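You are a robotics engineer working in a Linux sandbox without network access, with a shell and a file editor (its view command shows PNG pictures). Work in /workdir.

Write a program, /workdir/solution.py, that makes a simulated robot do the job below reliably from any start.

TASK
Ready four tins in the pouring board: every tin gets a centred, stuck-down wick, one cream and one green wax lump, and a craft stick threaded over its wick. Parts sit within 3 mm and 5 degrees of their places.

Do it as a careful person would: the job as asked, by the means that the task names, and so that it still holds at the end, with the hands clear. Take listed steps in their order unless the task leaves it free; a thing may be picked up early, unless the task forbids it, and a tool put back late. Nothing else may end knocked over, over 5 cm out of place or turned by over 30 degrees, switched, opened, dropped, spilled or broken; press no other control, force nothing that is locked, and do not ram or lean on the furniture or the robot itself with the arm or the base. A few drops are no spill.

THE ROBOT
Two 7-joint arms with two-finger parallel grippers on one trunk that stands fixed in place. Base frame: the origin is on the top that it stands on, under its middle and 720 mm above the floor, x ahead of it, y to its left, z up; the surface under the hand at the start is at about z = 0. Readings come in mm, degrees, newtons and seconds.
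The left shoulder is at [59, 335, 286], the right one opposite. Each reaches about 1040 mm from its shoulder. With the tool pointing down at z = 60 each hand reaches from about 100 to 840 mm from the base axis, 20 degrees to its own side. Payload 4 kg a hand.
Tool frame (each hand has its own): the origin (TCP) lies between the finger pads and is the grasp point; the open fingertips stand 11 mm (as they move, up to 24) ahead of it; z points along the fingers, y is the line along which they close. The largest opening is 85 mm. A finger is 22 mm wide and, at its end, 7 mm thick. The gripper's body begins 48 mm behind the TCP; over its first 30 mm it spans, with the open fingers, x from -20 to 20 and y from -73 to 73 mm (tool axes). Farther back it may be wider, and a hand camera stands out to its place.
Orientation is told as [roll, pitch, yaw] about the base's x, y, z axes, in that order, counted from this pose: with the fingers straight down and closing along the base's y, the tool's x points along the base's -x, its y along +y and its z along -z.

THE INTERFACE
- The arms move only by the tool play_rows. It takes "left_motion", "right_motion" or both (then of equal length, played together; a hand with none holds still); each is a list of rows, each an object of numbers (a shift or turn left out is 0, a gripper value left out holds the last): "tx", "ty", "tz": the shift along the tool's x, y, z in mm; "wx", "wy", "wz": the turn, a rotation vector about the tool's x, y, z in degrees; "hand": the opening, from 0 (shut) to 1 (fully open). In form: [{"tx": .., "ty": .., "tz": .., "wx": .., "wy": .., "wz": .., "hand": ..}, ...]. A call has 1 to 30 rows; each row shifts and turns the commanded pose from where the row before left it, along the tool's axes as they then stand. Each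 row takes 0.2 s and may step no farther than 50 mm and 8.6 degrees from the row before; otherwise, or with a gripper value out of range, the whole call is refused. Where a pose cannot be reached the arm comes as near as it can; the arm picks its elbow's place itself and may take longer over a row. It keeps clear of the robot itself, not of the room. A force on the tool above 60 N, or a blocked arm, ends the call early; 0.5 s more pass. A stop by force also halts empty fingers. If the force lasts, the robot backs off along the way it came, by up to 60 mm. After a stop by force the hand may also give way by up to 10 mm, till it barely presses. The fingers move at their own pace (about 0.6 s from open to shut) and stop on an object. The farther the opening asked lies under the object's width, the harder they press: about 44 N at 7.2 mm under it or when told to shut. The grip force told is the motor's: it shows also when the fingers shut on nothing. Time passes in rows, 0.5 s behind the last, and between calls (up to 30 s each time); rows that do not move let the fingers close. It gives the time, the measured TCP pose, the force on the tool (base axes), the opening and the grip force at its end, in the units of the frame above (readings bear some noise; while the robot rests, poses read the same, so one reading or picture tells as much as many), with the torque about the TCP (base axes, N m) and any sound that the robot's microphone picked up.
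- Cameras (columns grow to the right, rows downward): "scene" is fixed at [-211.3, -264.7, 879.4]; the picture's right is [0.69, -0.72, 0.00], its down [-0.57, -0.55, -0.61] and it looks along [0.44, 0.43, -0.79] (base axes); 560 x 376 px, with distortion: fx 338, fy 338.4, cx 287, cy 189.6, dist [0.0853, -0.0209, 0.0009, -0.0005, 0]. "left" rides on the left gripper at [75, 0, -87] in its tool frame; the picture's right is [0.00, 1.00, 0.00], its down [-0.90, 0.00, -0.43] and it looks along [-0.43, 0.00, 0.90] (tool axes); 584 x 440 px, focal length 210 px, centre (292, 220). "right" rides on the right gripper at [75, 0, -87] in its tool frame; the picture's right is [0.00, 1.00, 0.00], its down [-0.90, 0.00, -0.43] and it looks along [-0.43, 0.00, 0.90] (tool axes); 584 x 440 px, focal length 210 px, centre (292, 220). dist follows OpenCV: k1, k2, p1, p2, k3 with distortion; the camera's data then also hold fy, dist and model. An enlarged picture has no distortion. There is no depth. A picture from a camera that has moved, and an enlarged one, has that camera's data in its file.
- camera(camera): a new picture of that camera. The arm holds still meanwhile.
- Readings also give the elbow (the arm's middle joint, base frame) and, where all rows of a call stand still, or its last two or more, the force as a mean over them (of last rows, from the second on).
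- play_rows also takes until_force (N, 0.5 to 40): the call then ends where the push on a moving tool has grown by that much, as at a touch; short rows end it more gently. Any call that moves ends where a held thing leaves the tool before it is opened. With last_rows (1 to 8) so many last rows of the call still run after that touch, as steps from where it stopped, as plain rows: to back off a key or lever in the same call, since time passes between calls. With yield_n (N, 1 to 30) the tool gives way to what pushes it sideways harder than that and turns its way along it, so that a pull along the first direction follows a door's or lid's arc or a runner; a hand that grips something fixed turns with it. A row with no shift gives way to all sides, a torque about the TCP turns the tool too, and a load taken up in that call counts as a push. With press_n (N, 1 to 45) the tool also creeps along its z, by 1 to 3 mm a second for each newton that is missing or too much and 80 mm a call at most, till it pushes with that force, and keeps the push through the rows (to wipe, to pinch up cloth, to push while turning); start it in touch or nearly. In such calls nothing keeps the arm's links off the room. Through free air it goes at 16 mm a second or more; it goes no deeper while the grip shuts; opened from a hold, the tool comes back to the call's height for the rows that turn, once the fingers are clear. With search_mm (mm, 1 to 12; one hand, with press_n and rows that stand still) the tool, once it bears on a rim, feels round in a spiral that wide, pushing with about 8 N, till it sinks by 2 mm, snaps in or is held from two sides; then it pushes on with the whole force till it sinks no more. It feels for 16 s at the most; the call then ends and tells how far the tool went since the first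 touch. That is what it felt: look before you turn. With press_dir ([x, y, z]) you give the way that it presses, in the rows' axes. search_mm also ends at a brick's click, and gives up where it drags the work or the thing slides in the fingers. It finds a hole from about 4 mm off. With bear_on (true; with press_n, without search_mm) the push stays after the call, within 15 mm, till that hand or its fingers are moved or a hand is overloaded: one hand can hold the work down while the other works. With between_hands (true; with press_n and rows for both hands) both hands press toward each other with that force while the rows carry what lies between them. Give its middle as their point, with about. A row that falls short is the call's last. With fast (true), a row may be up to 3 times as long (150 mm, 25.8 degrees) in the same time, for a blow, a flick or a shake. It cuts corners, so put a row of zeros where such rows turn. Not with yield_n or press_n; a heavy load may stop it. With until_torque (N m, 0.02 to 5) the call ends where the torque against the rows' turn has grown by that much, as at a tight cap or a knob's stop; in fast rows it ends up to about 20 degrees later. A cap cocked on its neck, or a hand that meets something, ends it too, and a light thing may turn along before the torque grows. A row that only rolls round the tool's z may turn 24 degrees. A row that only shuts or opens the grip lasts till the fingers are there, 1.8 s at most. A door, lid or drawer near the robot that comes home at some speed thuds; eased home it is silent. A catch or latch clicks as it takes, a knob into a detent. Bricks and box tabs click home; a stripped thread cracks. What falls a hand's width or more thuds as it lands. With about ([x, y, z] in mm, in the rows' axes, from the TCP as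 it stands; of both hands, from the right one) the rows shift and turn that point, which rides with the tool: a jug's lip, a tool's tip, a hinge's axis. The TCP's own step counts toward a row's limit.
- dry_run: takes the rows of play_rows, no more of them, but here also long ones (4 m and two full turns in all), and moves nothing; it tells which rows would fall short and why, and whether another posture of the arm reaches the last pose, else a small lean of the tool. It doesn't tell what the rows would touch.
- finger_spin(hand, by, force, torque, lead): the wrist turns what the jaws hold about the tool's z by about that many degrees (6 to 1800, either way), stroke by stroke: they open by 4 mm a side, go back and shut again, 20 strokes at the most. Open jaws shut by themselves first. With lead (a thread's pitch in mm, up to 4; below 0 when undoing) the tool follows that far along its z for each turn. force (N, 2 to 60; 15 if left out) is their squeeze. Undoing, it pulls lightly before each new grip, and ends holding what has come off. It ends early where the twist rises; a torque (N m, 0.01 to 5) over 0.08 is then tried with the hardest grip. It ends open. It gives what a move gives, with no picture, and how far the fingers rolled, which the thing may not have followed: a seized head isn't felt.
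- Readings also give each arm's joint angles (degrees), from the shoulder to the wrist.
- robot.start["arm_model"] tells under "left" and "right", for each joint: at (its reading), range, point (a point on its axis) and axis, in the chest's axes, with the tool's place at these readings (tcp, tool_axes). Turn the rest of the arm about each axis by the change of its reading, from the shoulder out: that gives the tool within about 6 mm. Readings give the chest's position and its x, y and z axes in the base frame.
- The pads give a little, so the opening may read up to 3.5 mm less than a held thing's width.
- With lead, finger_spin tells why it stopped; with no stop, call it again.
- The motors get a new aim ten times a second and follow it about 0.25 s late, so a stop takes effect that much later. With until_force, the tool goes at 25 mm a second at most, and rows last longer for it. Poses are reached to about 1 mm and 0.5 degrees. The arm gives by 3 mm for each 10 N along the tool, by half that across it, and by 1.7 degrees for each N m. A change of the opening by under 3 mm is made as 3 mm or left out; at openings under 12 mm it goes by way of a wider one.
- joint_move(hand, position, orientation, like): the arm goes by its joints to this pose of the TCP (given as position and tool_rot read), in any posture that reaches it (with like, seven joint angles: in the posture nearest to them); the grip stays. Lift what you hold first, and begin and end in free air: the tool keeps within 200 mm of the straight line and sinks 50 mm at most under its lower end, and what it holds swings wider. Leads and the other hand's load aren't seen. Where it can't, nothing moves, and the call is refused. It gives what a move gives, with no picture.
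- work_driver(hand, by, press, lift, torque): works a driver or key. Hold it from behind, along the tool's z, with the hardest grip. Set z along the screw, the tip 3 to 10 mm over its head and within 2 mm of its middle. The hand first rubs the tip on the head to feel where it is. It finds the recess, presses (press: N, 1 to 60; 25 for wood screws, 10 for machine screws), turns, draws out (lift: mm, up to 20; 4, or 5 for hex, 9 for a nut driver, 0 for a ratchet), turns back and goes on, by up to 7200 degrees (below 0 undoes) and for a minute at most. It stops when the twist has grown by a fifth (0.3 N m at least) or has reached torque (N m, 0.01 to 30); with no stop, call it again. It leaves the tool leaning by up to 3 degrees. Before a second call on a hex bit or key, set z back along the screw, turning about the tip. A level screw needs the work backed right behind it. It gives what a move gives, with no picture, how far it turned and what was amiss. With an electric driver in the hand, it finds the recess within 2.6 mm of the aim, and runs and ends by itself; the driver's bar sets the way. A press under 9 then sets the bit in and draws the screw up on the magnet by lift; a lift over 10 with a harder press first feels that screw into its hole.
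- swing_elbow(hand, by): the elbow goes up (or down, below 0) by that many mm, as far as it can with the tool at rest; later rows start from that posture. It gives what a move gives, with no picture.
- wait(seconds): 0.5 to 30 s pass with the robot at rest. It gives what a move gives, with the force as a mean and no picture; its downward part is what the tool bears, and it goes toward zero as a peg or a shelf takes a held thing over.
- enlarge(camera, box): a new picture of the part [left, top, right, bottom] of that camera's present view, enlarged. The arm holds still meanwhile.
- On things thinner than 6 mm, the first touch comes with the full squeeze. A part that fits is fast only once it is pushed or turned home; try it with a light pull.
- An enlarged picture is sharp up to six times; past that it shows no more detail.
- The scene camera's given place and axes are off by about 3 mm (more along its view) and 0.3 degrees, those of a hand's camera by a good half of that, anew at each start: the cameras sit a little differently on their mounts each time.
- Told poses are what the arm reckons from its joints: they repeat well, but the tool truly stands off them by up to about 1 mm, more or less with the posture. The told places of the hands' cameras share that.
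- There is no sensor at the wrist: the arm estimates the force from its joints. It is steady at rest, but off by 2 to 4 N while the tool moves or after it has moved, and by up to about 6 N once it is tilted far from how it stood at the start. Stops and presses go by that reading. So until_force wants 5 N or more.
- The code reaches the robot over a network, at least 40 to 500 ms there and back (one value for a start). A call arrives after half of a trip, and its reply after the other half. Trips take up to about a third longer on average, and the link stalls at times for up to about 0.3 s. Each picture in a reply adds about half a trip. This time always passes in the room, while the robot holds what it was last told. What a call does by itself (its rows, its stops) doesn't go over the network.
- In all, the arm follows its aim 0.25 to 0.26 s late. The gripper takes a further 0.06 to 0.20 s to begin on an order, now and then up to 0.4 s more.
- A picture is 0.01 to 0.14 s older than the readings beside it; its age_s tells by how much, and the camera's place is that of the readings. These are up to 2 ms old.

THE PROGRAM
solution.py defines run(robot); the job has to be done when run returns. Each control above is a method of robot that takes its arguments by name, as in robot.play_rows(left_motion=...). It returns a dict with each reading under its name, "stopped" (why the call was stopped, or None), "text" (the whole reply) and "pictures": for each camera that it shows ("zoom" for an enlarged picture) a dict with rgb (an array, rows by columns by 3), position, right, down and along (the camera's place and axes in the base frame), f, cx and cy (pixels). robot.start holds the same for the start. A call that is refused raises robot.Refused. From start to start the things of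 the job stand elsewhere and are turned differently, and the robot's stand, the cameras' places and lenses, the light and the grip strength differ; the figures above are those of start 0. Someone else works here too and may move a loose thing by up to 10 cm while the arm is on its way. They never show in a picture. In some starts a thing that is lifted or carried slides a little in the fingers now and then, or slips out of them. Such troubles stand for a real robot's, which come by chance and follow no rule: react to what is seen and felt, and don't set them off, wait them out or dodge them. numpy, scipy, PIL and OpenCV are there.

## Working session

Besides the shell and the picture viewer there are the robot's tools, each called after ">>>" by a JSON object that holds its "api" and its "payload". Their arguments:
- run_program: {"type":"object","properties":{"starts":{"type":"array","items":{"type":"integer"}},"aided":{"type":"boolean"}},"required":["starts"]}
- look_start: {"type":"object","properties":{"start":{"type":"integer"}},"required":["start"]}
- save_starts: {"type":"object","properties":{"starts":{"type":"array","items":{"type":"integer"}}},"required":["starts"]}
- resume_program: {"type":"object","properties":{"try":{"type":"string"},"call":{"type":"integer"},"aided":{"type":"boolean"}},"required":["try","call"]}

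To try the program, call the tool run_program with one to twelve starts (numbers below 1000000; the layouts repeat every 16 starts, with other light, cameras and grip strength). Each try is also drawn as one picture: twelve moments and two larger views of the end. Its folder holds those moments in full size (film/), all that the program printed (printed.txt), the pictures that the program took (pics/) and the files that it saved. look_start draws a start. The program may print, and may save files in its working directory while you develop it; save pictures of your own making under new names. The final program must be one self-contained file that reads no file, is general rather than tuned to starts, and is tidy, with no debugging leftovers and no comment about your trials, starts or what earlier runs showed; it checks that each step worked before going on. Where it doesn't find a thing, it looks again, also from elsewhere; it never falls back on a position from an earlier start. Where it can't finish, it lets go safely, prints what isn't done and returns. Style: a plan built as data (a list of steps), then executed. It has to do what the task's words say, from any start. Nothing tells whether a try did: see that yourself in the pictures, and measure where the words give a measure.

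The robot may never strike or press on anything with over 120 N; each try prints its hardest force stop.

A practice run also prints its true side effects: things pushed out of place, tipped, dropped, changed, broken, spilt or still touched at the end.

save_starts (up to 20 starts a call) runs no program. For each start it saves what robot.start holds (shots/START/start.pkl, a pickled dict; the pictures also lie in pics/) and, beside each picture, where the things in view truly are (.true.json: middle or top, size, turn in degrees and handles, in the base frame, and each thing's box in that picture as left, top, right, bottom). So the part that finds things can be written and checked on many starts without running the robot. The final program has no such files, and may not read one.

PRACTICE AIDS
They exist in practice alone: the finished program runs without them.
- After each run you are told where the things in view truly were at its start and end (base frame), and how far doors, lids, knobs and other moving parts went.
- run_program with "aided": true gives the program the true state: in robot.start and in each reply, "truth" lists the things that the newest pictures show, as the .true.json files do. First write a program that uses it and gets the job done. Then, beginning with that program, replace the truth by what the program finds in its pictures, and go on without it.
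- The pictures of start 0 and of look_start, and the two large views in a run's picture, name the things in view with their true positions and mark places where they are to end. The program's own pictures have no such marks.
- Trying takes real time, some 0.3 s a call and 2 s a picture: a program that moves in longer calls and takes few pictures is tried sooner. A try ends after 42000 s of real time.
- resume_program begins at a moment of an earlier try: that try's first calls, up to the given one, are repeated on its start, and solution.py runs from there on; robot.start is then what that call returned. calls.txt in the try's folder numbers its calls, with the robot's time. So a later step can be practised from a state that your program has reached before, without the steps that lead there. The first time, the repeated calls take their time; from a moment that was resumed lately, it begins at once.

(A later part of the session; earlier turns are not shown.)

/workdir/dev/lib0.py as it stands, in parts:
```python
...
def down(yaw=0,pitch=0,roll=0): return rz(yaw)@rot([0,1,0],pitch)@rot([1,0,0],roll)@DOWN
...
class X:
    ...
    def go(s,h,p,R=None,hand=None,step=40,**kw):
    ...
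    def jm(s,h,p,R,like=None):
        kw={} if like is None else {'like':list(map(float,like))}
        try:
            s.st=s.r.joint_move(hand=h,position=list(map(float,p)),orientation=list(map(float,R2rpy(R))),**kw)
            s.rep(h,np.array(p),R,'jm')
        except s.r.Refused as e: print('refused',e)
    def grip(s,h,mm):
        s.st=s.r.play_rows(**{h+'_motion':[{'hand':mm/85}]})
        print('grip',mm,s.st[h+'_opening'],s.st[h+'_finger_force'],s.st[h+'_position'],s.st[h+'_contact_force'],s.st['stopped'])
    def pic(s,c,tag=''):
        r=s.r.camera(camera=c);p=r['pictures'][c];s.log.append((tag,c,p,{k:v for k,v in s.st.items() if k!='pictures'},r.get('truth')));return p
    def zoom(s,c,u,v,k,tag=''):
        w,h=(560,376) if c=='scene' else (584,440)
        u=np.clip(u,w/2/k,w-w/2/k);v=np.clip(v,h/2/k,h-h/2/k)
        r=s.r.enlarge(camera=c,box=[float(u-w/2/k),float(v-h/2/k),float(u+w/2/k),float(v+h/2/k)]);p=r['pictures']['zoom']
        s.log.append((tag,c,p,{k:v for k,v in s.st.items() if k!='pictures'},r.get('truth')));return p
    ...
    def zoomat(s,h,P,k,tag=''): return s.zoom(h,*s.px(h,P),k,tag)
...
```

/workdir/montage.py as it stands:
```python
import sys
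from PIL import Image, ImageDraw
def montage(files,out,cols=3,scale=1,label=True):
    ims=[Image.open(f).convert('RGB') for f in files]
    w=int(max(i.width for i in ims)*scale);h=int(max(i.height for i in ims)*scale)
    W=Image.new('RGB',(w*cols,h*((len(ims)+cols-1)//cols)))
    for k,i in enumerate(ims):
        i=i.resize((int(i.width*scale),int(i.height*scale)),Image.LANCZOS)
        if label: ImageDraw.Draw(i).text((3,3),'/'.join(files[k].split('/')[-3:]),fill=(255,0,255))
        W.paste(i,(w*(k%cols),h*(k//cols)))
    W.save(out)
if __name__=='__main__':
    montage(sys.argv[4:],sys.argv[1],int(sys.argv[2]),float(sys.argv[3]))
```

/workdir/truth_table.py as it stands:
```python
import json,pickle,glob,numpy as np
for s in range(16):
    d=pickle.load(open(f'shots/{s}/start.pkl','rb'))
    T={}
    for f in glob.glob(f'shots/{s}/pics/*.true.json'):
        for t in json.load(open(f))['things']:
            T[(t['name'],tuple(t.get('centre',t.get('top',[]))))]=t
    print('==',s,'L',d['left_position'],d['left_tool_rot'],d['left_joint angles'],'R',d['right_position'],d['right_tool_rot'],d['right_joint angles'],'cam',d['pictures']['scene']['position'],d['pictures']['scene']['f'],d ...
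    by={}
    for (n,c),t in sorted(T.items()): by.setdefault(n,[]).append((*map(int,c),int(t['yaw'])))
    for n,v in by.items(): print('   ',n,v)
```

View /workdir/pics/m.png

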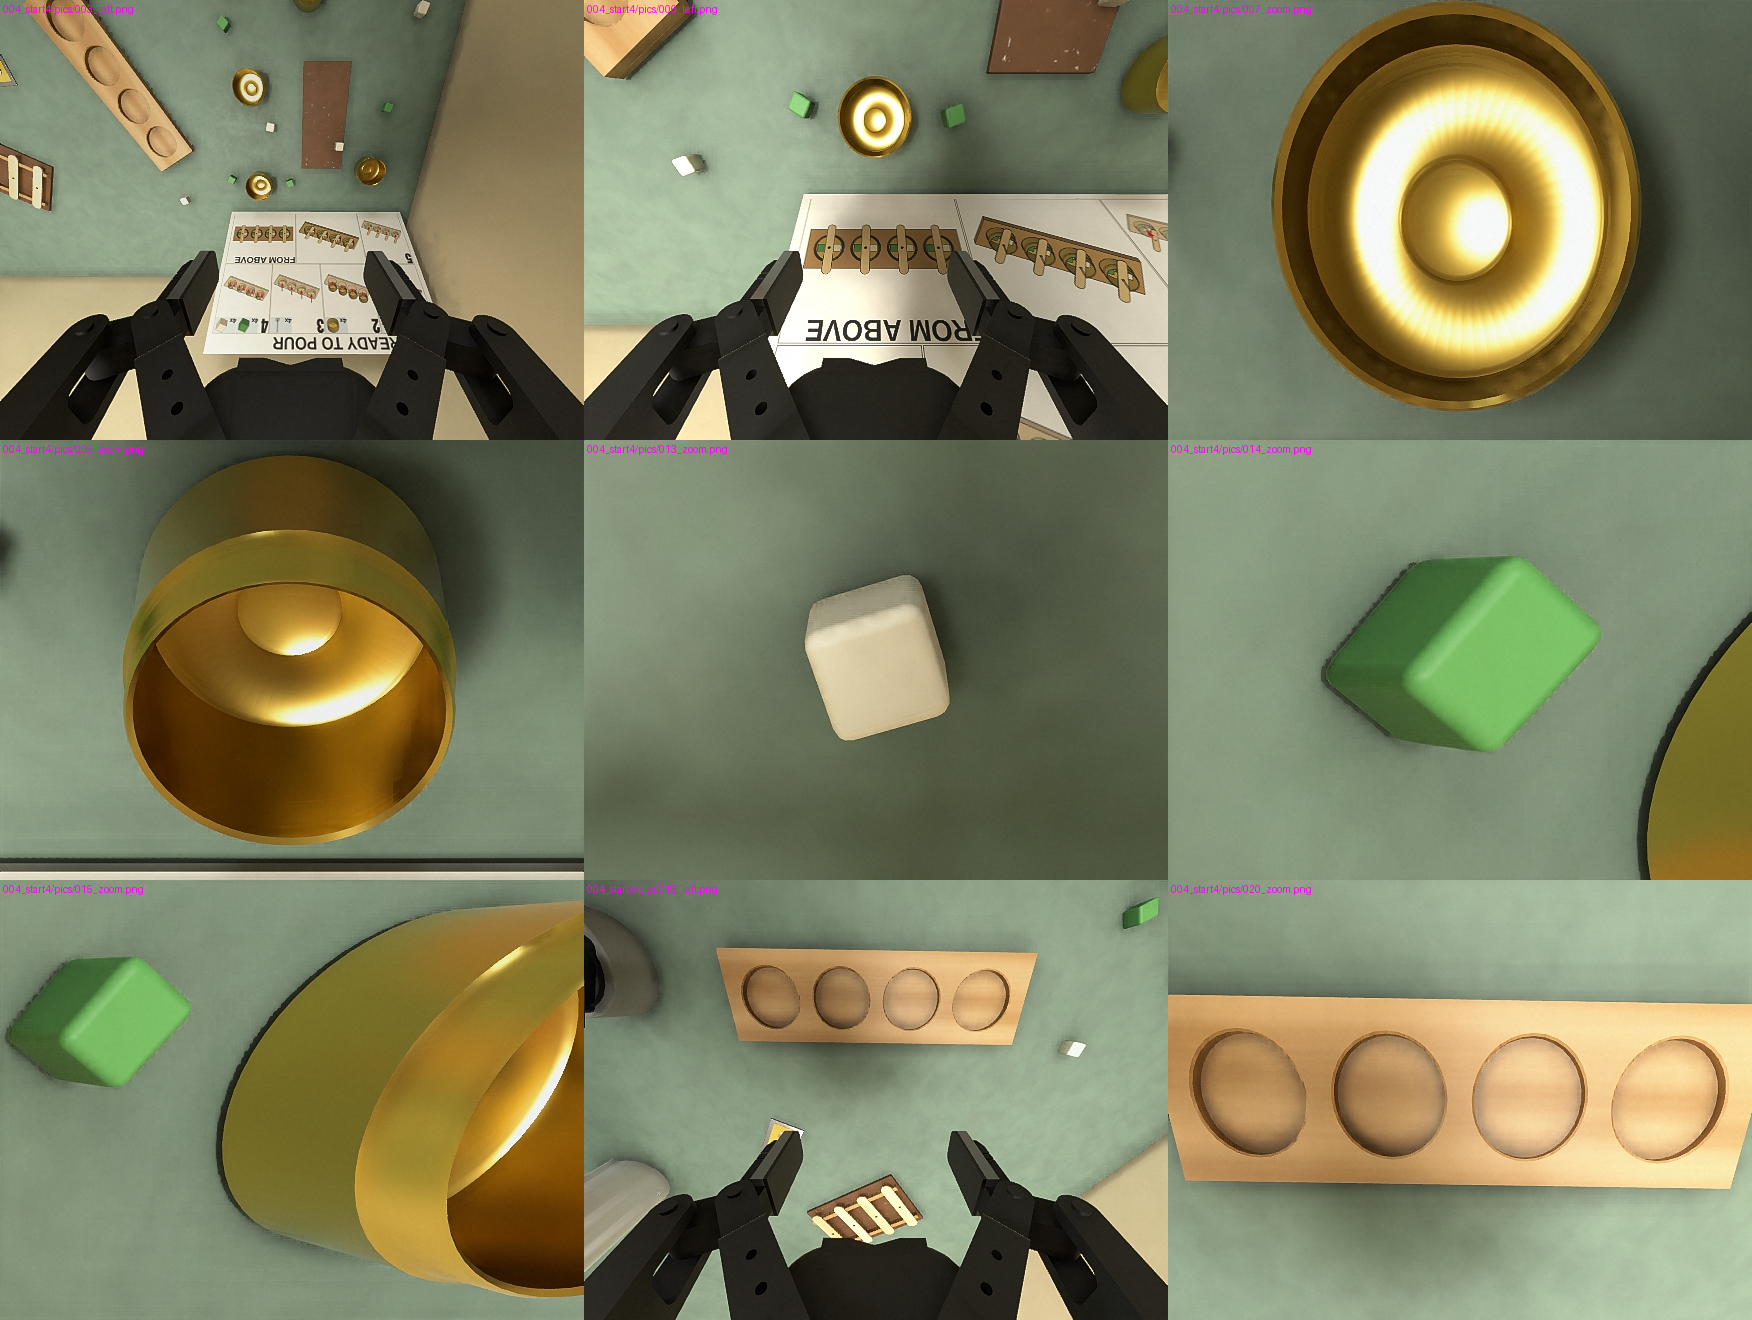

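View /workdir/pics/m2.png

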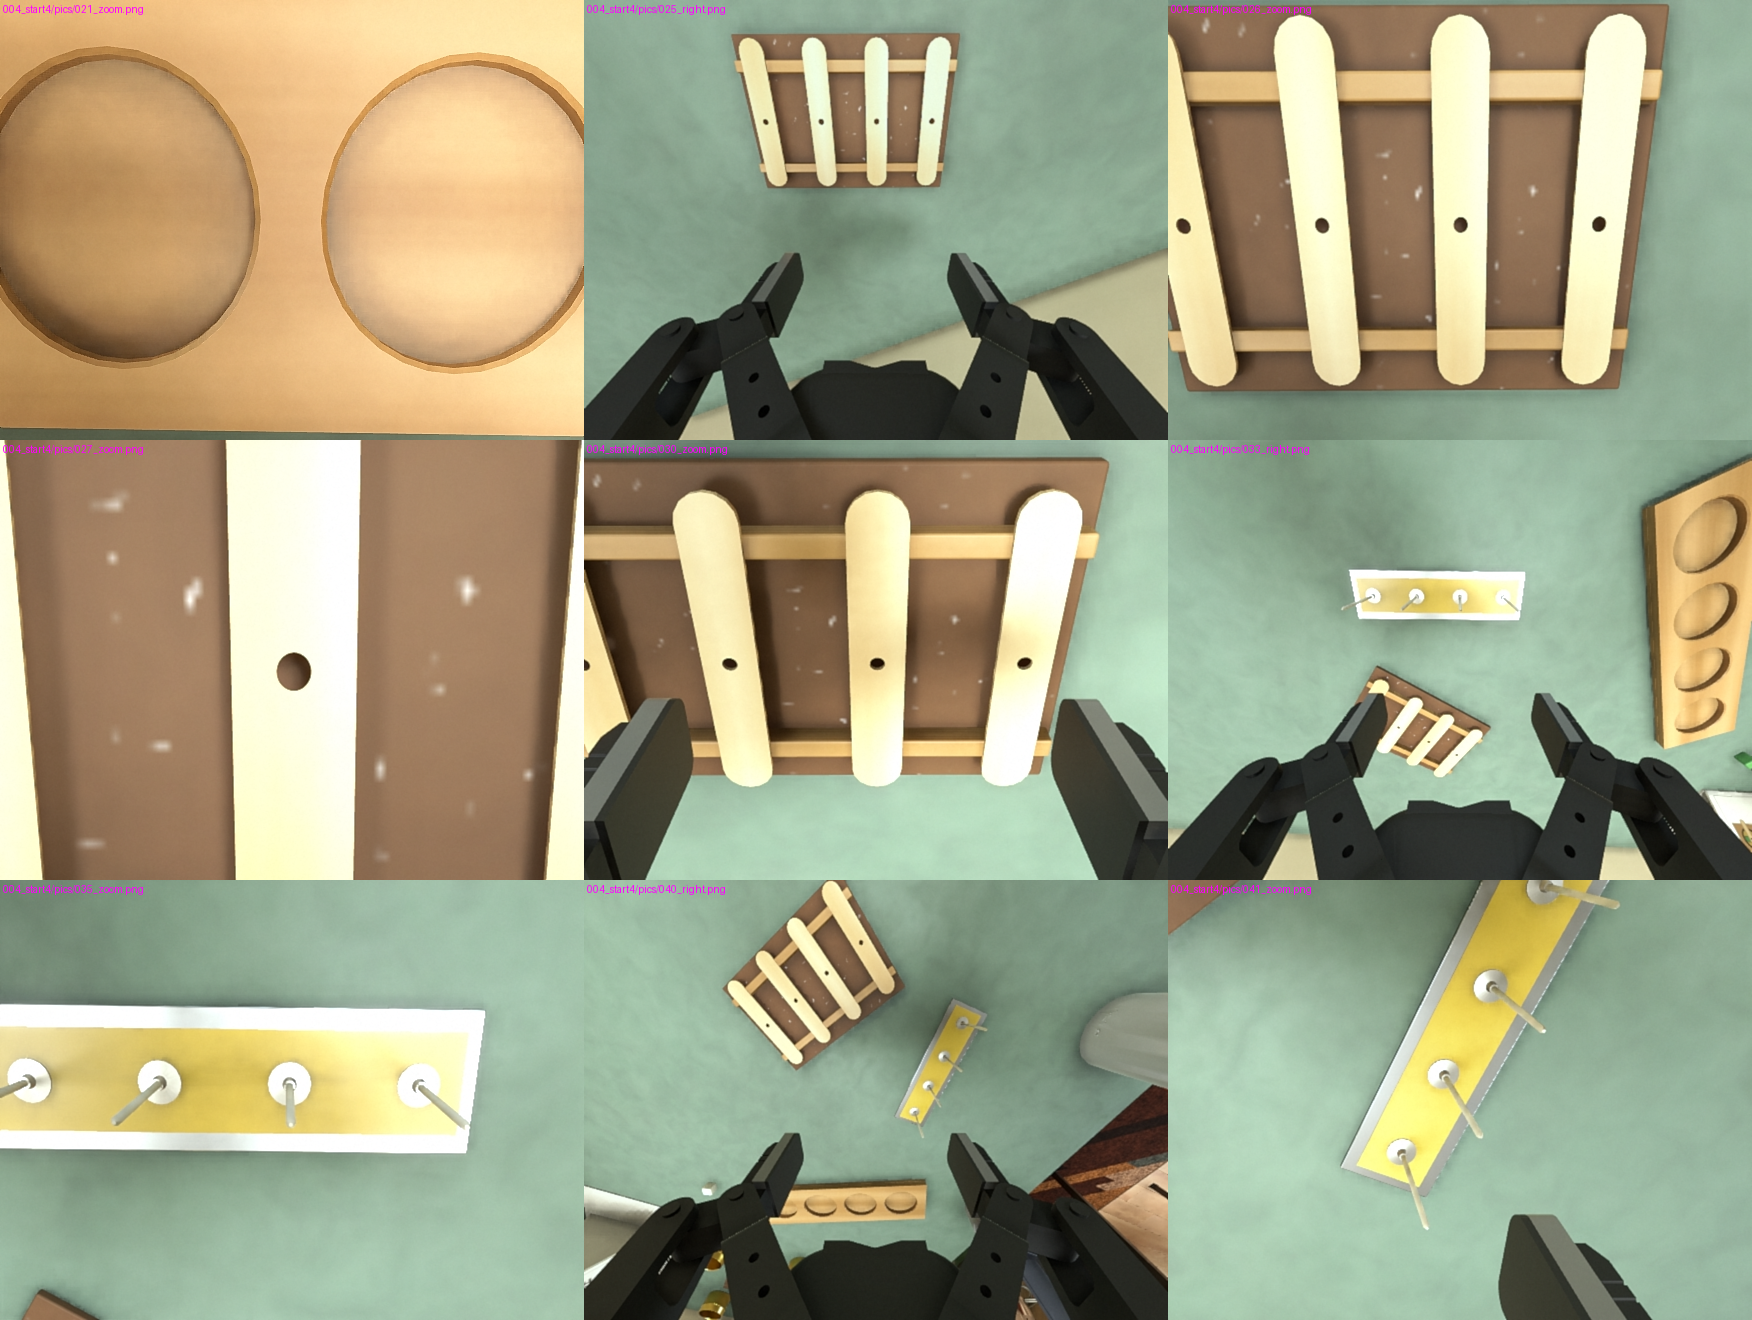

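```bash
cd /workdir; cat > dev/an.py <<'E'
import numpy as np, cv2, pickle
def proj(p,P):
    d=np.asarray(P,float)-p['position'];z=d@p['along']
    return np.stack([p['cx']+p['f']*(d@p['right'])/z-.5,p['cy']+p.get('fy',p['f'])*(d@p['down'])/z-.5],-1)
def ray(p,u,v):
    return p['along']+p['right']*(u+.5-p['cx'])/p['f']+p['down']*(v+.5-p['cy'])/p.get('fy',p['f'])
def back(p,u,v,z):
    d=ray(p,u,v);return p['position']+d*(z-p['position'][2])/d[2]
def ortho(p,c,ex,ey,w,h,s,grid=0):
    a=(np.arange(int(w*s))-(w*s-1)/2)/s;b=(np.arange(int(h*s))-(h*s-1)/2)/s
    P=np.asarray(c,float)+a[None,:,None]*np.asarray(ex)+b[:,None,None]*np.asarray(ey)
    uv=proj(p,P).astype(np.float32)
    im=cv2.remap(p['rgb'],uv[...,0],uv[...,1],cv2.INTER_CUBIC)
    if grid:
        for g in np.arange(-400,400,grid):
            for k in np.arange(-400,400,grid):
                if abs(g)<w/2 and abs(k)<h/2: cv2.drawMarker(im,(int((g+w/2)*s),int((k+h/2)*s)),(255,0,0) if g==0 or k==0 else (0,0,255),cv2.MARKER_CROSS,5)
    return im
def top(p,c,yaw,w,h,s,grid=0):
    a=np.radians(yaw);return ortho(p,c,[np.cos(a),np.sin(a),0],[np.sin(a),-np.cos(a),0],w,h,s,grid)
def save(ims,f='/workdir/pics/m.png',W=1700):
    x=y=hh=0;pos=[]
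    for i in ims:
        if x+i.shape[1]>W and x>0: x=0;y+=hh+2;hh=0
        pos.append((x,y));x+=i.shape[1]+2;hh=max(hh,i.shape[0])
    out=np.zeros((y+hh,max(p[0]+i.shape[1] for p,i in zip(pos,ims)),3),np.uint8)
    for (x,y),i in zip(pos,ims): out[y:y+i.shape[0],x:x+i.shape[1]]=i if i.ndim==3 else i[...,None]
    cv2.imwrite(f,out[...,::-1])
E
cd dev; python3 -c "
from an import *
L=pickle.load(open('../runs/004_start4/log.pkl','rb'))
for i,l in enumerate(L): print(i,l[0],l[1],l[2]['position'],l[2]['f'],l[2]['cx'],l[2]['cy'],len(l[4]), )
print(L[2][4])
save([top(L[2][2],[461,376,40],0,66,66,8,10),top(L[2][2],[461,376,1],0,66,66,8,10),top(L[12][2],[445,-186,16],-29,30,30,17,5),top(L[8][2],[268,118,17],30,330,100,5,10),top(L[11][2],[445,-186,16],61,230,130,3.5,10),top(L[15][2],[245.5,-182,4],95,220,70,3.5,10)])
"
```

```text
0 over left [324.  450.2 487.4] 209.5 292.0 220.0 16
1  left [460.  376.5 218.8] 209.5 292.0 220.0 16
2 tin top left [459.9 376.6 219. ] 1047.3 295.5 719.5 16
3 tin obl left [345.4 376.  184.5] 1047.3 289.0 512.5 16
4 lump left [442.7 192.4 168.6] 1257.2 291.7 343.3 16
5 green left [442.8 192.4 168.7] 1255.6 -729.2 755.3 16
6 tin side left [442.8 192.4 168.7] 837.8 -584.0 503.2 16
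7  left [267.9 117.2 268. ] 209.5 292.0 220.0 16
8 board left [268.  117.4 268.1] 418.9 290.6 418.8 16
9 board left [268.  117.5 268.1] 1047.3 288.5 717.0 16
10  right [ 444.8 -187.3  217.1] 209.5 292.0 220.0 16
11 sticks right [ 444.8 -187.3  217.1] 523.6 291.0 471.0 16
12 sticks right [ 444.8 -187.3  217.1] 1255.6 289.9 821.9 16
13 sticks right [ 359.1 -139.9  156.1] 523.6 289.8 177.0 16
14  right [ 209.9 -164.1  236. ] 209.5 292.0 220.0 16
15 wicks right [ 209.9 -164.   236. ] 628.3 289.5 393.4 16
16  right [ 359.5 -226.3  288.2] 209.5 292.0 220.0 16
17 wicks right [ 359.5 -226.3  288.2] 628.2 118.0 236.3 16
18 wicks right [ 359.5 -226.3  288.1] 1255.9 -55.8 252.7 16
[{'name': 'pouring board', 'centre': [268.0, 118.0, 9.0], 'size': [320.0, 90.0, 17.0], 'yaw': 30.0, 'tilt': 0, 'foot_top_z': [0.0, 17.0]}, {'name': 'sticky-footed wick', 'centre': [240.0, -114.0, 37.0], 'size': [15.0, 15.0, 67.0], 'yaw': 5.0, 'tilt': 0, 'foot_top_z': [4.0, 71.0]}, {'name': 'soy wax lump', 'centre': [501.0, 192.0, 9.0], 'size': [16.0, 16.0, 17.0], 'yaw': 107.0, 'tilt': 0, 'foot_top_z': [0.0, 17.0]}, {'name': 'drilled craft stick', 'centre': [469.0, -144.0, 15.0], 'size': [18.0, 114.0, 2.0], 'yaw': -119.0, 'tilt': 0, 'foot_top_z': [14.0, 16.0]}, {'name': 'small gold tin', 'centre': [461.0, 376.0, 20.0], 'size': [59.0, 59.0, 40.0], 'yaw': 91.0, 'tilt': 0, 'foot_top_z': [0.0, 40.0]}, {'name': 'sticky-footed wick', 'centre': [244.0, -159.0, 37.0], 'size': [15.0, 15.0, 67.0], 'yaw': 5.0, 'tilt': 0, 'foot_top_z': [4.0, 71.0]}, {'name': 'soy wax lump', 'centre': [154.0, 672.0, 9.0], 'size': [16.0, 16.0, 17.0], 'yaw': -15.0, 'tilt': 0, 'foot_top_z': [0.0, 17.0]}, {'name': 'green wax lump', 'centre': [458.0, 446.0, 9.0], 'size': [16.0, 16.0, 17.0], 'yaw': -68.0, 'tilt': 0, 'foot_top_z': [0.0, 17.0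]}, {'name': 'drilled craft stick', 'centre': [445.0, -186.0, 15.0], 'size': [18.0, 114.0, 2.0], 'yaw': -119.0, 'tilt': 0, 'foot_top_z': [14.0, 16.0]}, {'name': 'small gold tin', 'centre': [271.0, 369.0, 20.0], 'size': [59.0, 59.0, 40.0], 'yaw': 113.0, 'tilt': 0, 'foot_top_z': [0.0, 40.0]}, {'name': 'sticky-footed wick', 'centre': [247.0, -205.0, 37.0], 'size': [15.0, 15.0, 67.0], 'yaw': 5.0, 'tilt': 0, 'foot_top_z': [4.0, 71.0]}, {'name': 'soy wax lump', 'centre': [376.0, 551.0, 15.0], 'size': [16.0, 16.0, 17.0], 'yaw': -92.0, 'tilt': 0, 'foot_top_z': [6.0, 23.0]}, {'name': 'green wax lump', 'centre': [450.0, 311.0, 9.0], 'size': [16.0, 16.0, 17.0], 'yaw': 58.0, 'tilt': 0, 'foot_top_z': [0.0, 17.0]}, {'name': 'drilled craft stick', 'centre': [422.0, -228.0, 15.0], 'size': [18.0, 114.0, 2.0], 'yaw': -119.0, 'tilt': 0, 'foot_top_z': [14.0, 16.0]}, {'name': 'small gold tin', 'centre': [427.0, 622.0, 20.0], 'size': [59.0, 59.0, 40.0], 'yaw': -131.0, 'tilt': 0, 'foot_top_z': [0.0, 40.0]}, {'name': 'sticky-footed wick', 'centre': [251.0, -251.0, 37.0], 'size': [15.0, 15.0, 67.0], 'yaw': 5.0, 'tilt': 0, 'foot_top_z': [4.0, 71.0]}]
```

View /workdir/pics/m.png

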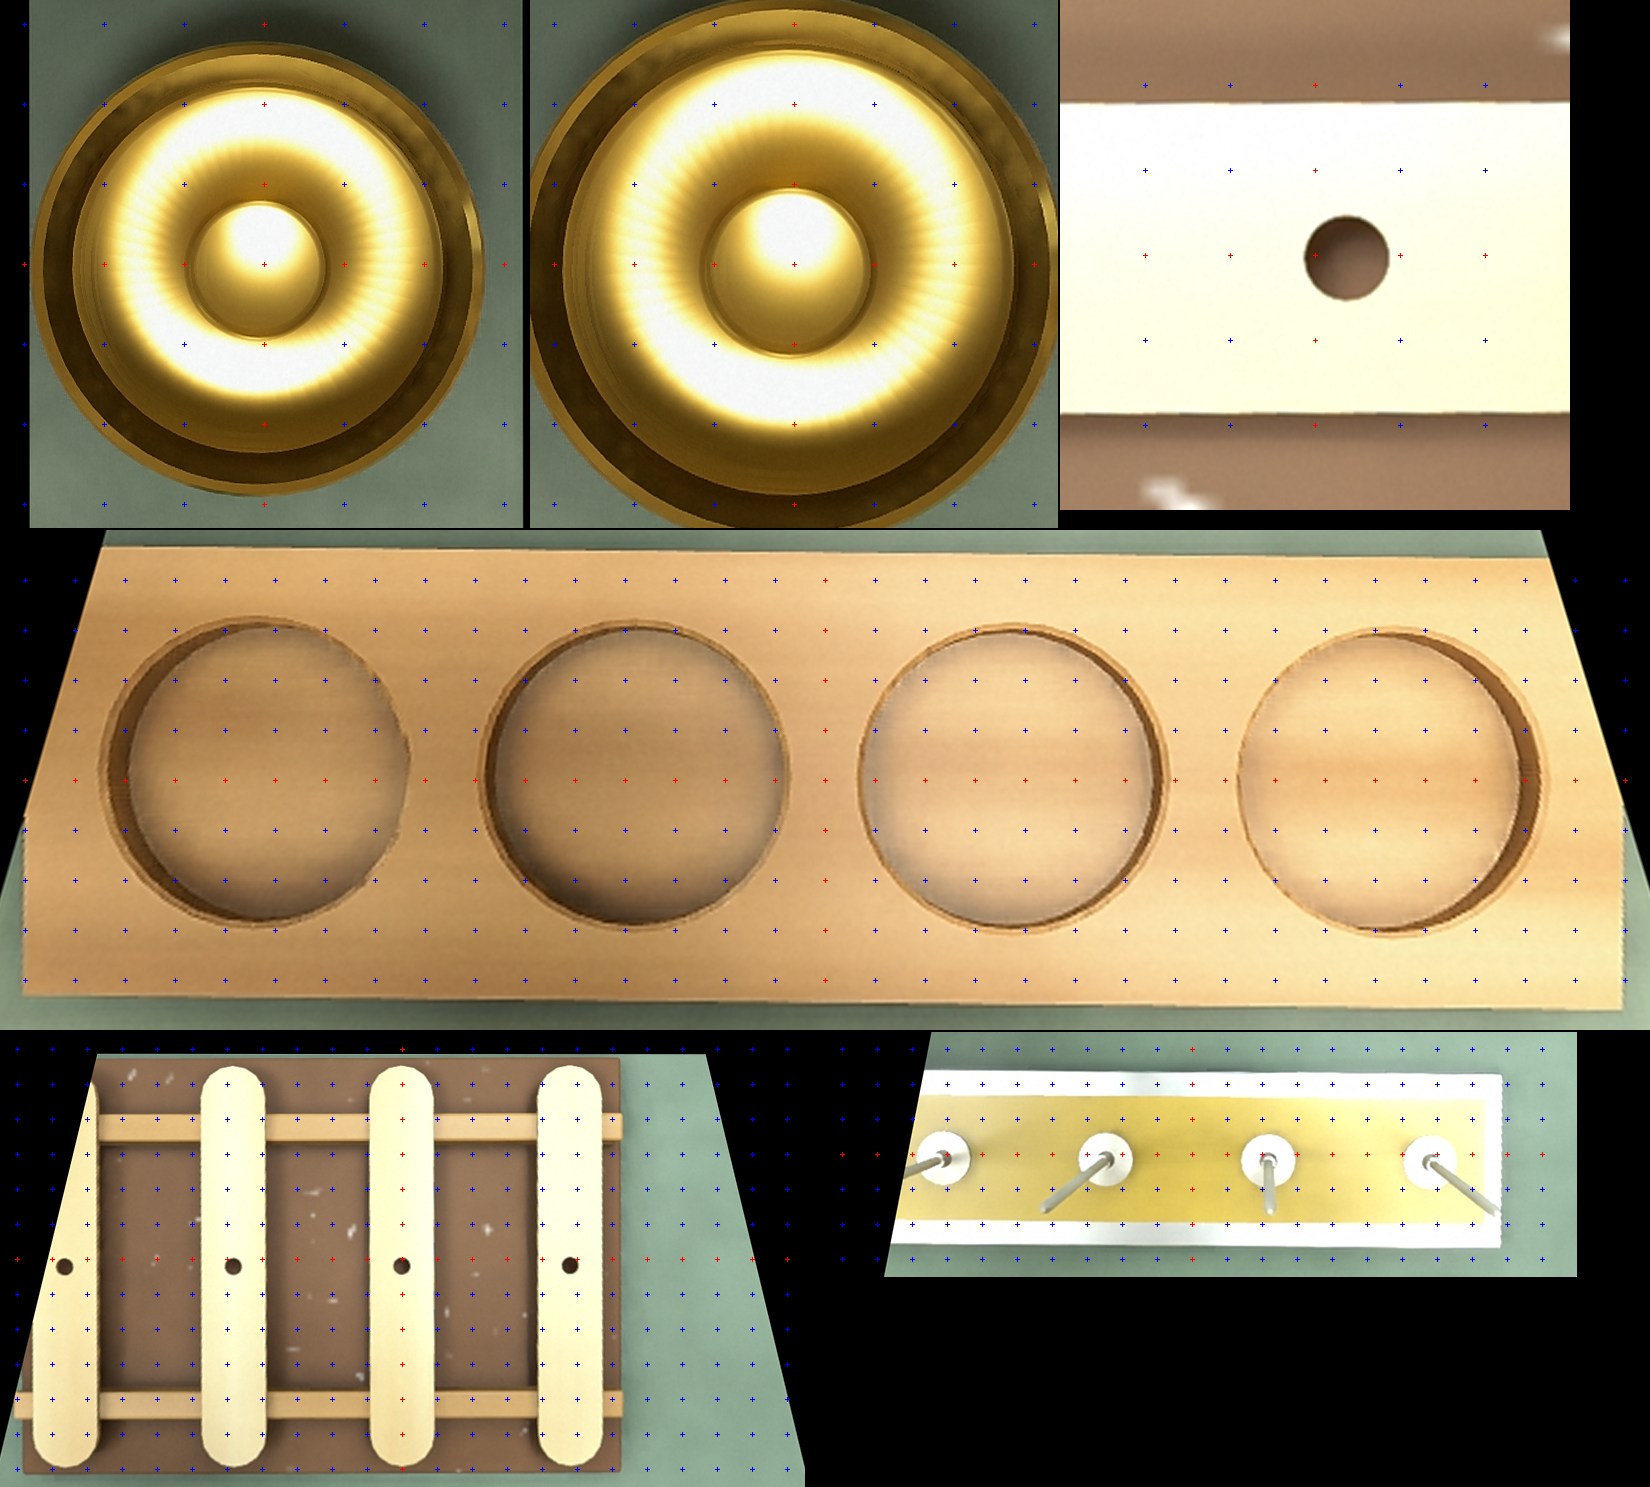

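```bash
cd /workdir; cat > dev/e2.py <<'E'
def run(robot):
    x=X(robot);L='left';Rr='right'
    x.go(Rr,[400,-250,330],down(0))
    x.go(L,[440,380,200],down(0))
    x.go(L,[480,360,110],down(0,-10));p=x.pic(L,'card')
    x.go(L,[535,376,132],down(0));p=x.pic(L,'card')
    x.zoom(L,297,248,3.3,'card');x.zoom(L,280,248,8,'card');x.zoom(L,470,255,3,'card')
    x.go(L,[420,200,250],down(0))
    x.go(L,[400,120,250],down(-90))
    x.jm(Rr,[400,-130,340],down(90,-90+0))
    x.go(Rr,[400,-90,340],down(90,-90+0))
    x.pic(Rr)
    for o in (85,60,40,24,16,3,0):
        x.grip(L,o);x.zoomat(Rr,[400,120,280],2.4,f'fing{o}')
    x.grip(L,16);x.zoomat(Rr,[400,120,255],5,f'fing16')
    x.go(L,[400,120,250],down(0))
    x.zoomat(Rr,[400,120,280],2.4,f'side');x.pic(Rr)
    x.pic('scene')
    x.save()
E
cat dev/lib0.py dev/e2.py > solution.py
```

```text
(no output)
```

>>> {"api": "run_program", "payload": {"starts": [4]}}

```text
start 4: the program ran to its end; ended at 50 s after 34 calls; force stops 0; side effects: none; picture: runs/005_start4/film.png
truly, at the start (base frame, mm): pouring board middle [268.0, 118.0, 9.0], turned 30.0 degrees; sticky-footed wick middle [240.0, -114.0, 37.0], turned 5.0 degrees; soy wax lump middle [501.0, 192.0, 9.0], turned 107.0 degrees; green wax lump middle [303.0, 642.0, 9.0], turned -104.0 degrees; drilled craft stick middle [469.0, -144.0, 15.0], turned -119.0 degrees; small gold tin middle [461.0, 376.0, 20.0], turned 91.0 degrees; sticky-footed wick middle [244.0, -159.0, 37.0], turned 5.0 degrees; soy wax lump middle [154.0, 672.0, 9.0], turned -15.0 degrees; green wax lump middle [458.0, 446.0, 9.0], turned -68.0 degrees; drilled craft stick middle [445.0, -186.0, 15.0], turned -119.0 degrees; small gold tin middle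 [271.0, 369.0, 20.0], turned 113.0 degrees; sticky-footed wick middle [247.0, -205.0, 37.0], turned 5.0 degrees; soy wax lump middle [376.0, 551.0, 15.0], turned -92.0 degrees; green wax lump middle [450.0, 311.0, 9.0], turned 58.0 degrees; drilled craft stick middle [422.0, -228.0, 15.0], turned -119.0 degrees; small gold tin middle [427.0, 622.0, 20.0], turned -131.0 degrees
truly, at the end (base frame, mm): pouring board middle [268.0, 118.0, 9.0], turned 30.0 degrees; small gold tin middle [127.0, 478.0, 20.0], turned 42.0 degrees; sticky-footed wick middle [240.0, -114.0, 37.0], turned 5.0 degrees; soy wax lump middle [501.0, 192.0, 9.0], turned 107.0 degrees; green wax lump middle [303.0, 642.0, 9.0], turned -104.0 degrees; drilled craft stick middle [469.0, -144.0, 15.0], turned -119.0 degrees; small gold tin middle [461.0, 376.0, 20.0], turned 91.0 degrees; sticky-footed wick middle [244.0, -159.0, 37.0], turned 5.0 degrees; soy wax lump middle [154.0, 672.0, 9.0], turned -15.0 degrees; green wax lump middle [458.0, 446.0, 9.0], turned -68.0 degrees; drilled craft stick middle [445.0, -186.0, 15.0], turned -119.0 degrees; small gold tin middle [271.0, 369.0, 20.0], turned 113.0 degrees; sticky-footed wick middle [247.0, -205.0, 37.0], turned 5.0 degrees; soy wax lump middle [376.0, 551.0, 15.0], turned -92.0 degrees; green wax lump middle [450.0, 311.0, 9.0], turned 58.0 degrees; drilled craft stick middle [422.0, -228.0, 15.0], turned -119.0 degrees
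go right [ 400. -250.  330.] err [0.1 0.  0.2] [ 0.   0.  -0.1] q [20.9, 5.5, 8.9, 96.4, -0.9, 78.1, 168.2] F [-0.6, 0.9, 0.5] op 85.1 0.1 t 2.9 None
go left [440. 380. 200.] err [-0.2 -0.8 -0.4] [-0.1  0.1  0. ] q [18.2, 18.7, 33.4, 108.2, -12.1, 56.7, -159.5] F [-0.6, -1.0, 1.3] op 85.1 0.0 t 4.7 None
go left [480. 360. 110.] err [0.2 0.5 0.8] [-0.1  0.1  0. ] q [14.5, 26.3, 25.9, 118.6, -25.7, 29.8, -150.4] F [-0.3, 0.4, 0.8] op 85.1 0.2 t 6.2 None
go left [535. 376. 132.] err [-0.5 -0.3 -0.6] [ 0.3 -0.4 -0.1] q [12.0, 34.8, 27.5, 96.5, -19.6, 53.2, -157.0] F [-0.8, -0.8, 0.6] op 85.1 0.0 t 8.2 None
go left [420. 200. 250.] err [0.2 0.1 1.1] [ 0.   0.1 -0.2] q [68.4, 21.8, 66.6, 103.2, -21.3, 69.2, -175.7] F [-0.3, 0.3, 0.1] op 85.1 0.1 t 12.5 None
go left [400. 120. 250.] err [ 0.4  0.8 -1.2] [-0.   0.1  0.5] q [64.6, 18.5, 44.0, 100.2, -13.8, 66.8, -106.0] F [-0.7, -0.5, -0.7] op 85.1 0.2 t 15.8 None
solution.py:80: UserWarning: Gimbal lock detected. Setting third angle to zero since it is not possible to uniquely determine all angles.
  x.jm(Rr,[400,-130,340],down(90,-90+0))
jm right [ 400 -130  340] err [-0.3 -0.8 -0.1] [-0.1 -0.   0. ] q [116.8, -57.3, 113.3, 124.9, -51.7, 52.2, -42.7] F [-1.8, 2.1, -1.0] op 85.1 0.1 t 28.1 None
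go right [400. -90. 340.] err [0.1 0.8 0.3] [-0.2 -0.   0. ] q [122.1, -58.8, 110.8, 126.7, -57.6, 45.1, -38.8] F [-2.2, 1.5, 0.7] op 85.1 0.1 t 29.5 None
grip 85 85.1 0.1 [400.4, 121.0, 248.9] [-0.6, -0.5, -0.5] None
grip 60 60.5 0.2 [400.6, 120.5, 249.0] [-1.1, -0.1, -0.8] None
grip 40 40.3 0.1 [400.6, 120.5, 249.0] [-1.1, -0.1, -0.8] None
grip 24 24.3 0.0 [400.6, 120.5, 248.9] [-1.2, 0.0, -0.8] None
grip 16 16.3 0.1 [400.6, 120.5, 248.9] [-1.2, -0.1, -0.8] None
grip 3 2.9 0.0 [400.6, 120.5, 248.9] [-1.2, 0.0, -0.8] None
grip 0 0.0 34.7 [400.6, 120.5, 248.8] [-1.1, 0.0, -0.8] None
grip 16 16.0 0.1 [400.6, 120.5, 248.8] [-1.2, 0.0, -0.8] None
go left [400. 120. 250.] err [-0.7 -0.3  0.7] [-0.2 -0.1  0.1] q [84.1, 32.6, 81.5, 100.6, -33.0, 76.4, -175.4] F [0.4, -0.2, -0.9] op 16.0 0.0 t 48.1 None
```

```bash
cd /workdir; D=$(ls -d runs/* | tail -1); F=$(ls $D/pics/*.png | grep -v 000_); python3 montage.py pics/m.png 5 0.6 $F
```

```text
(no output)
```

View /workdir/pics/m.png

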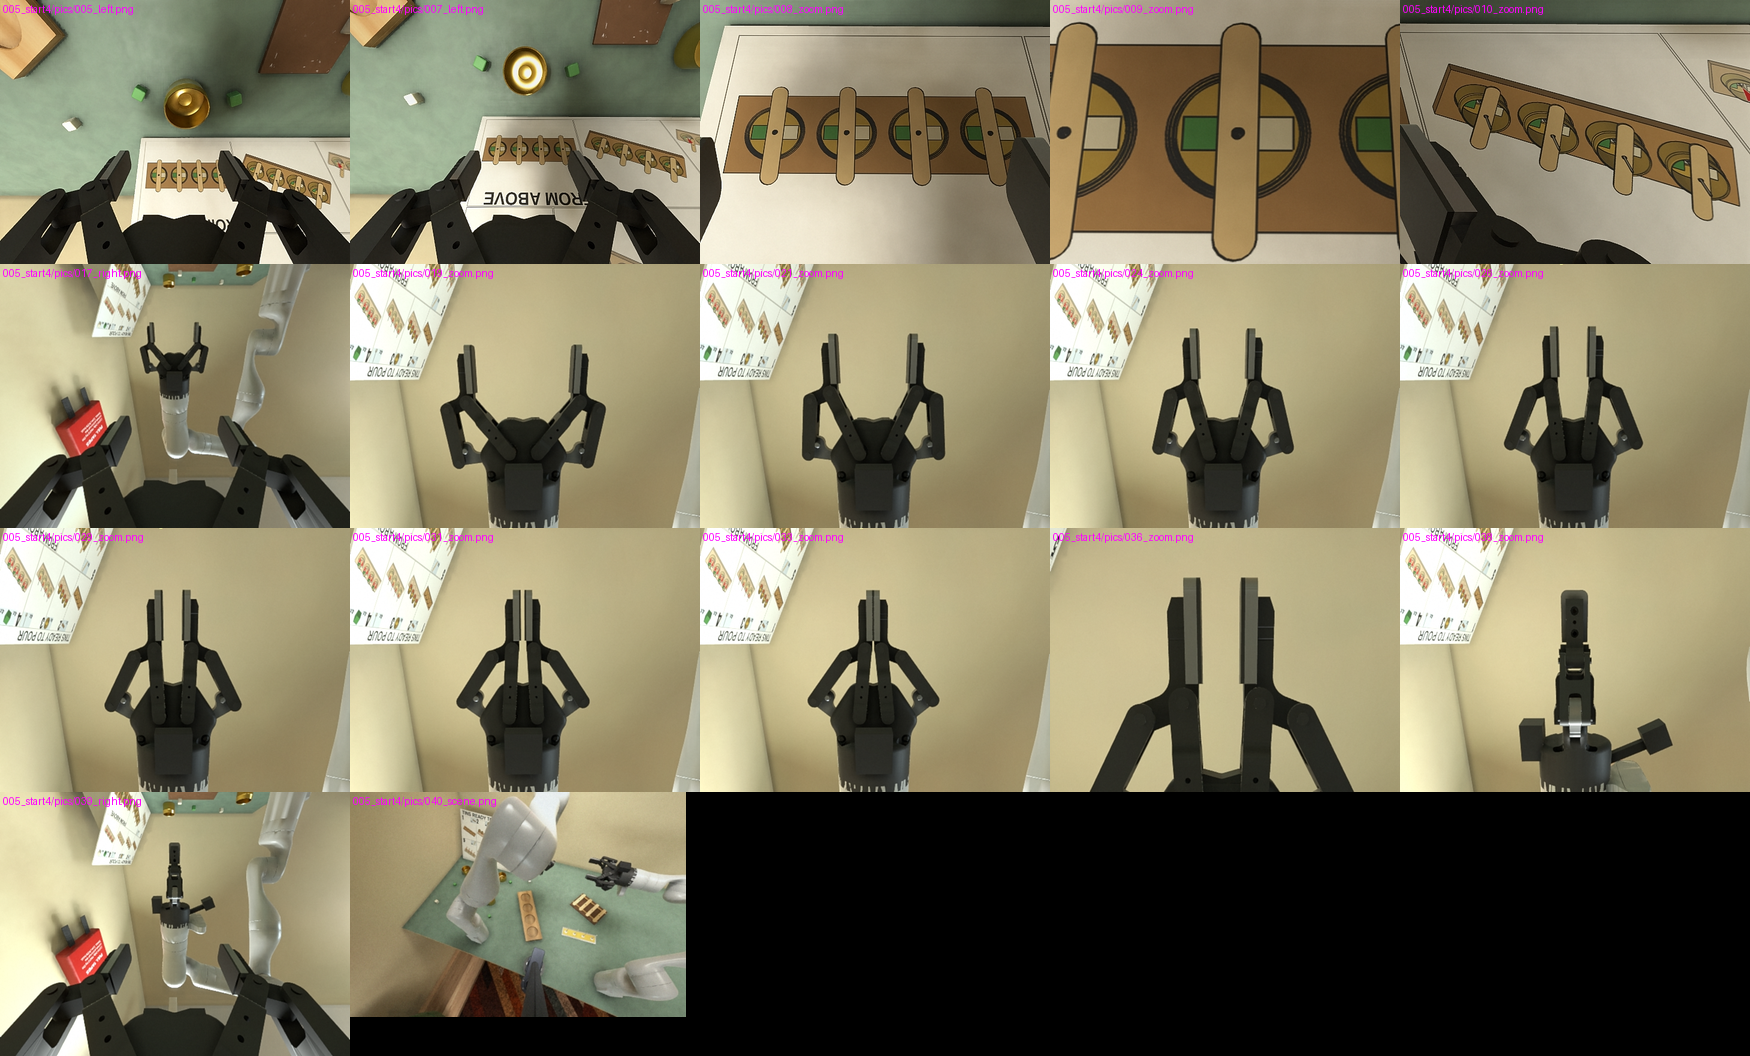

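```bash
cd /workdir/dev; python3 -c "
from an import *
L=pickle.load(open('../runs/005_start4/log.pkl','rb'))
im=L[3][2]['rgb']
ims=[cv2.resize(im,None,fx=1.4,fy=1.4)]
for i in (6,7,13):
    ims.append(ortho(L[i][2],np.array(L[i][3]['left_position'])+[0,0,20 if i==13 else 30],[1,0,0],[0,0,-1],*((70,100,6) if i==13 else (150,120,4)),10))
ims.append(ortho(L[14][2],np.array(L[14][3]['left_position'])+[0,0,50],[-1,0,0],[0,0,-1],220,160,3,10))
save([ims[0],ims[3],ims[1],ims[2],ims[4]],W=1900)
"
```

```text
(no output)
```

View /workdir/pics/m.png

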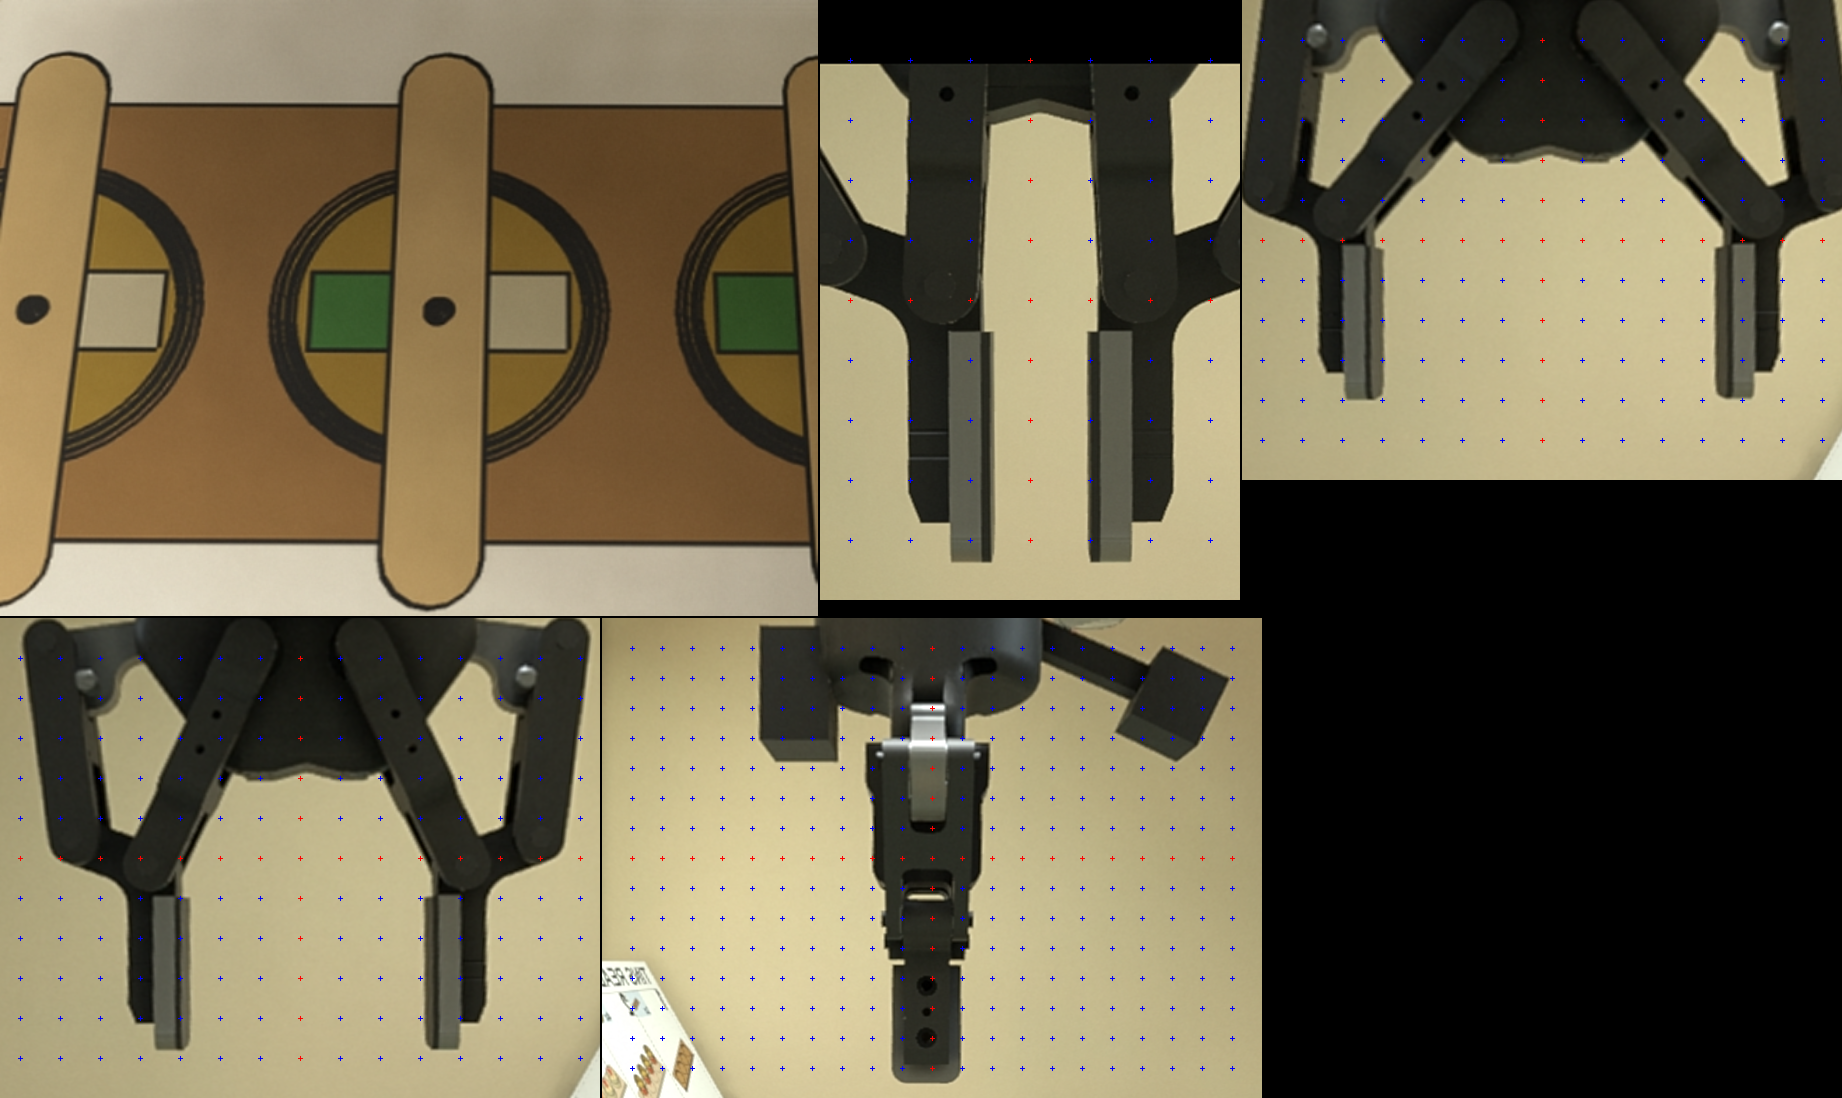

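```bash
cd /workdir
cat > dev/e3.py <<'E'
def run(robot):
    x=X(robot);L='left';Rr='right'
    def rows(rs,**kw):
        t=time.time();t0=x.st['time'];p0=np.array(x.st['left_position'])
        x.st=robot.play_rows(left_motion=rs,**kw);print(rs[0],len(rs),'d',np.round(x.st['left_position']-p0,1),x.st['left_position'],x.st['left_tool_rot'],x.st['left_contact_force'],round(x.st['time']-t0,1),round(time.time()-t,1),x.st['stopped'])
    x.go(Rr,[400,-250,330],down(0))
    for p,y in (([400,250,150],-90),([400,250,150],-90),([400,260,150],-90),([300,600,150],0),([380,280,150],-120)):
        t=time.time();x.jm(L,p,down(y),like=[10,30,0,100,0,50,-80]);print(time.time()-t)
    rows([{}]);rows([{}]*3)
    for k in range(4): rows([{'tx':.3}])
    for k in range(4): rows([{'tx':-.3}])
    for k in range(3): rows([{'ty':1}])
    for k in range(3): rows([{'ty':-1},{},{}])
    for k in range(2): rows([{'wy':.3}])
    for k in range(2): rows([{'tz':30}]);rows([{}]);rows([{'tz':-30}]);rows([{}])
    for k in range(2): rows([{'tz':5}]*6);rows([{}]);rows([{'tz':-5}]*6);rows([{}])
    rows([{'tz':50,'hand':16/85}]*2)
    rows([{'tz':2}]*20,until_force=6);print(x.st['text'])
    rows([{}]*3)
    rows([{'tz':-1}]);rows([{'tz':-1}]);rows([{'tz':-1}])
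    for k in range(6):rows([{'tz':1},{},{}])
    rows([{'tz':-30}])
E
cat dev/lib0.py dev/e3.py > solution.py
```

```text
(no output)
```

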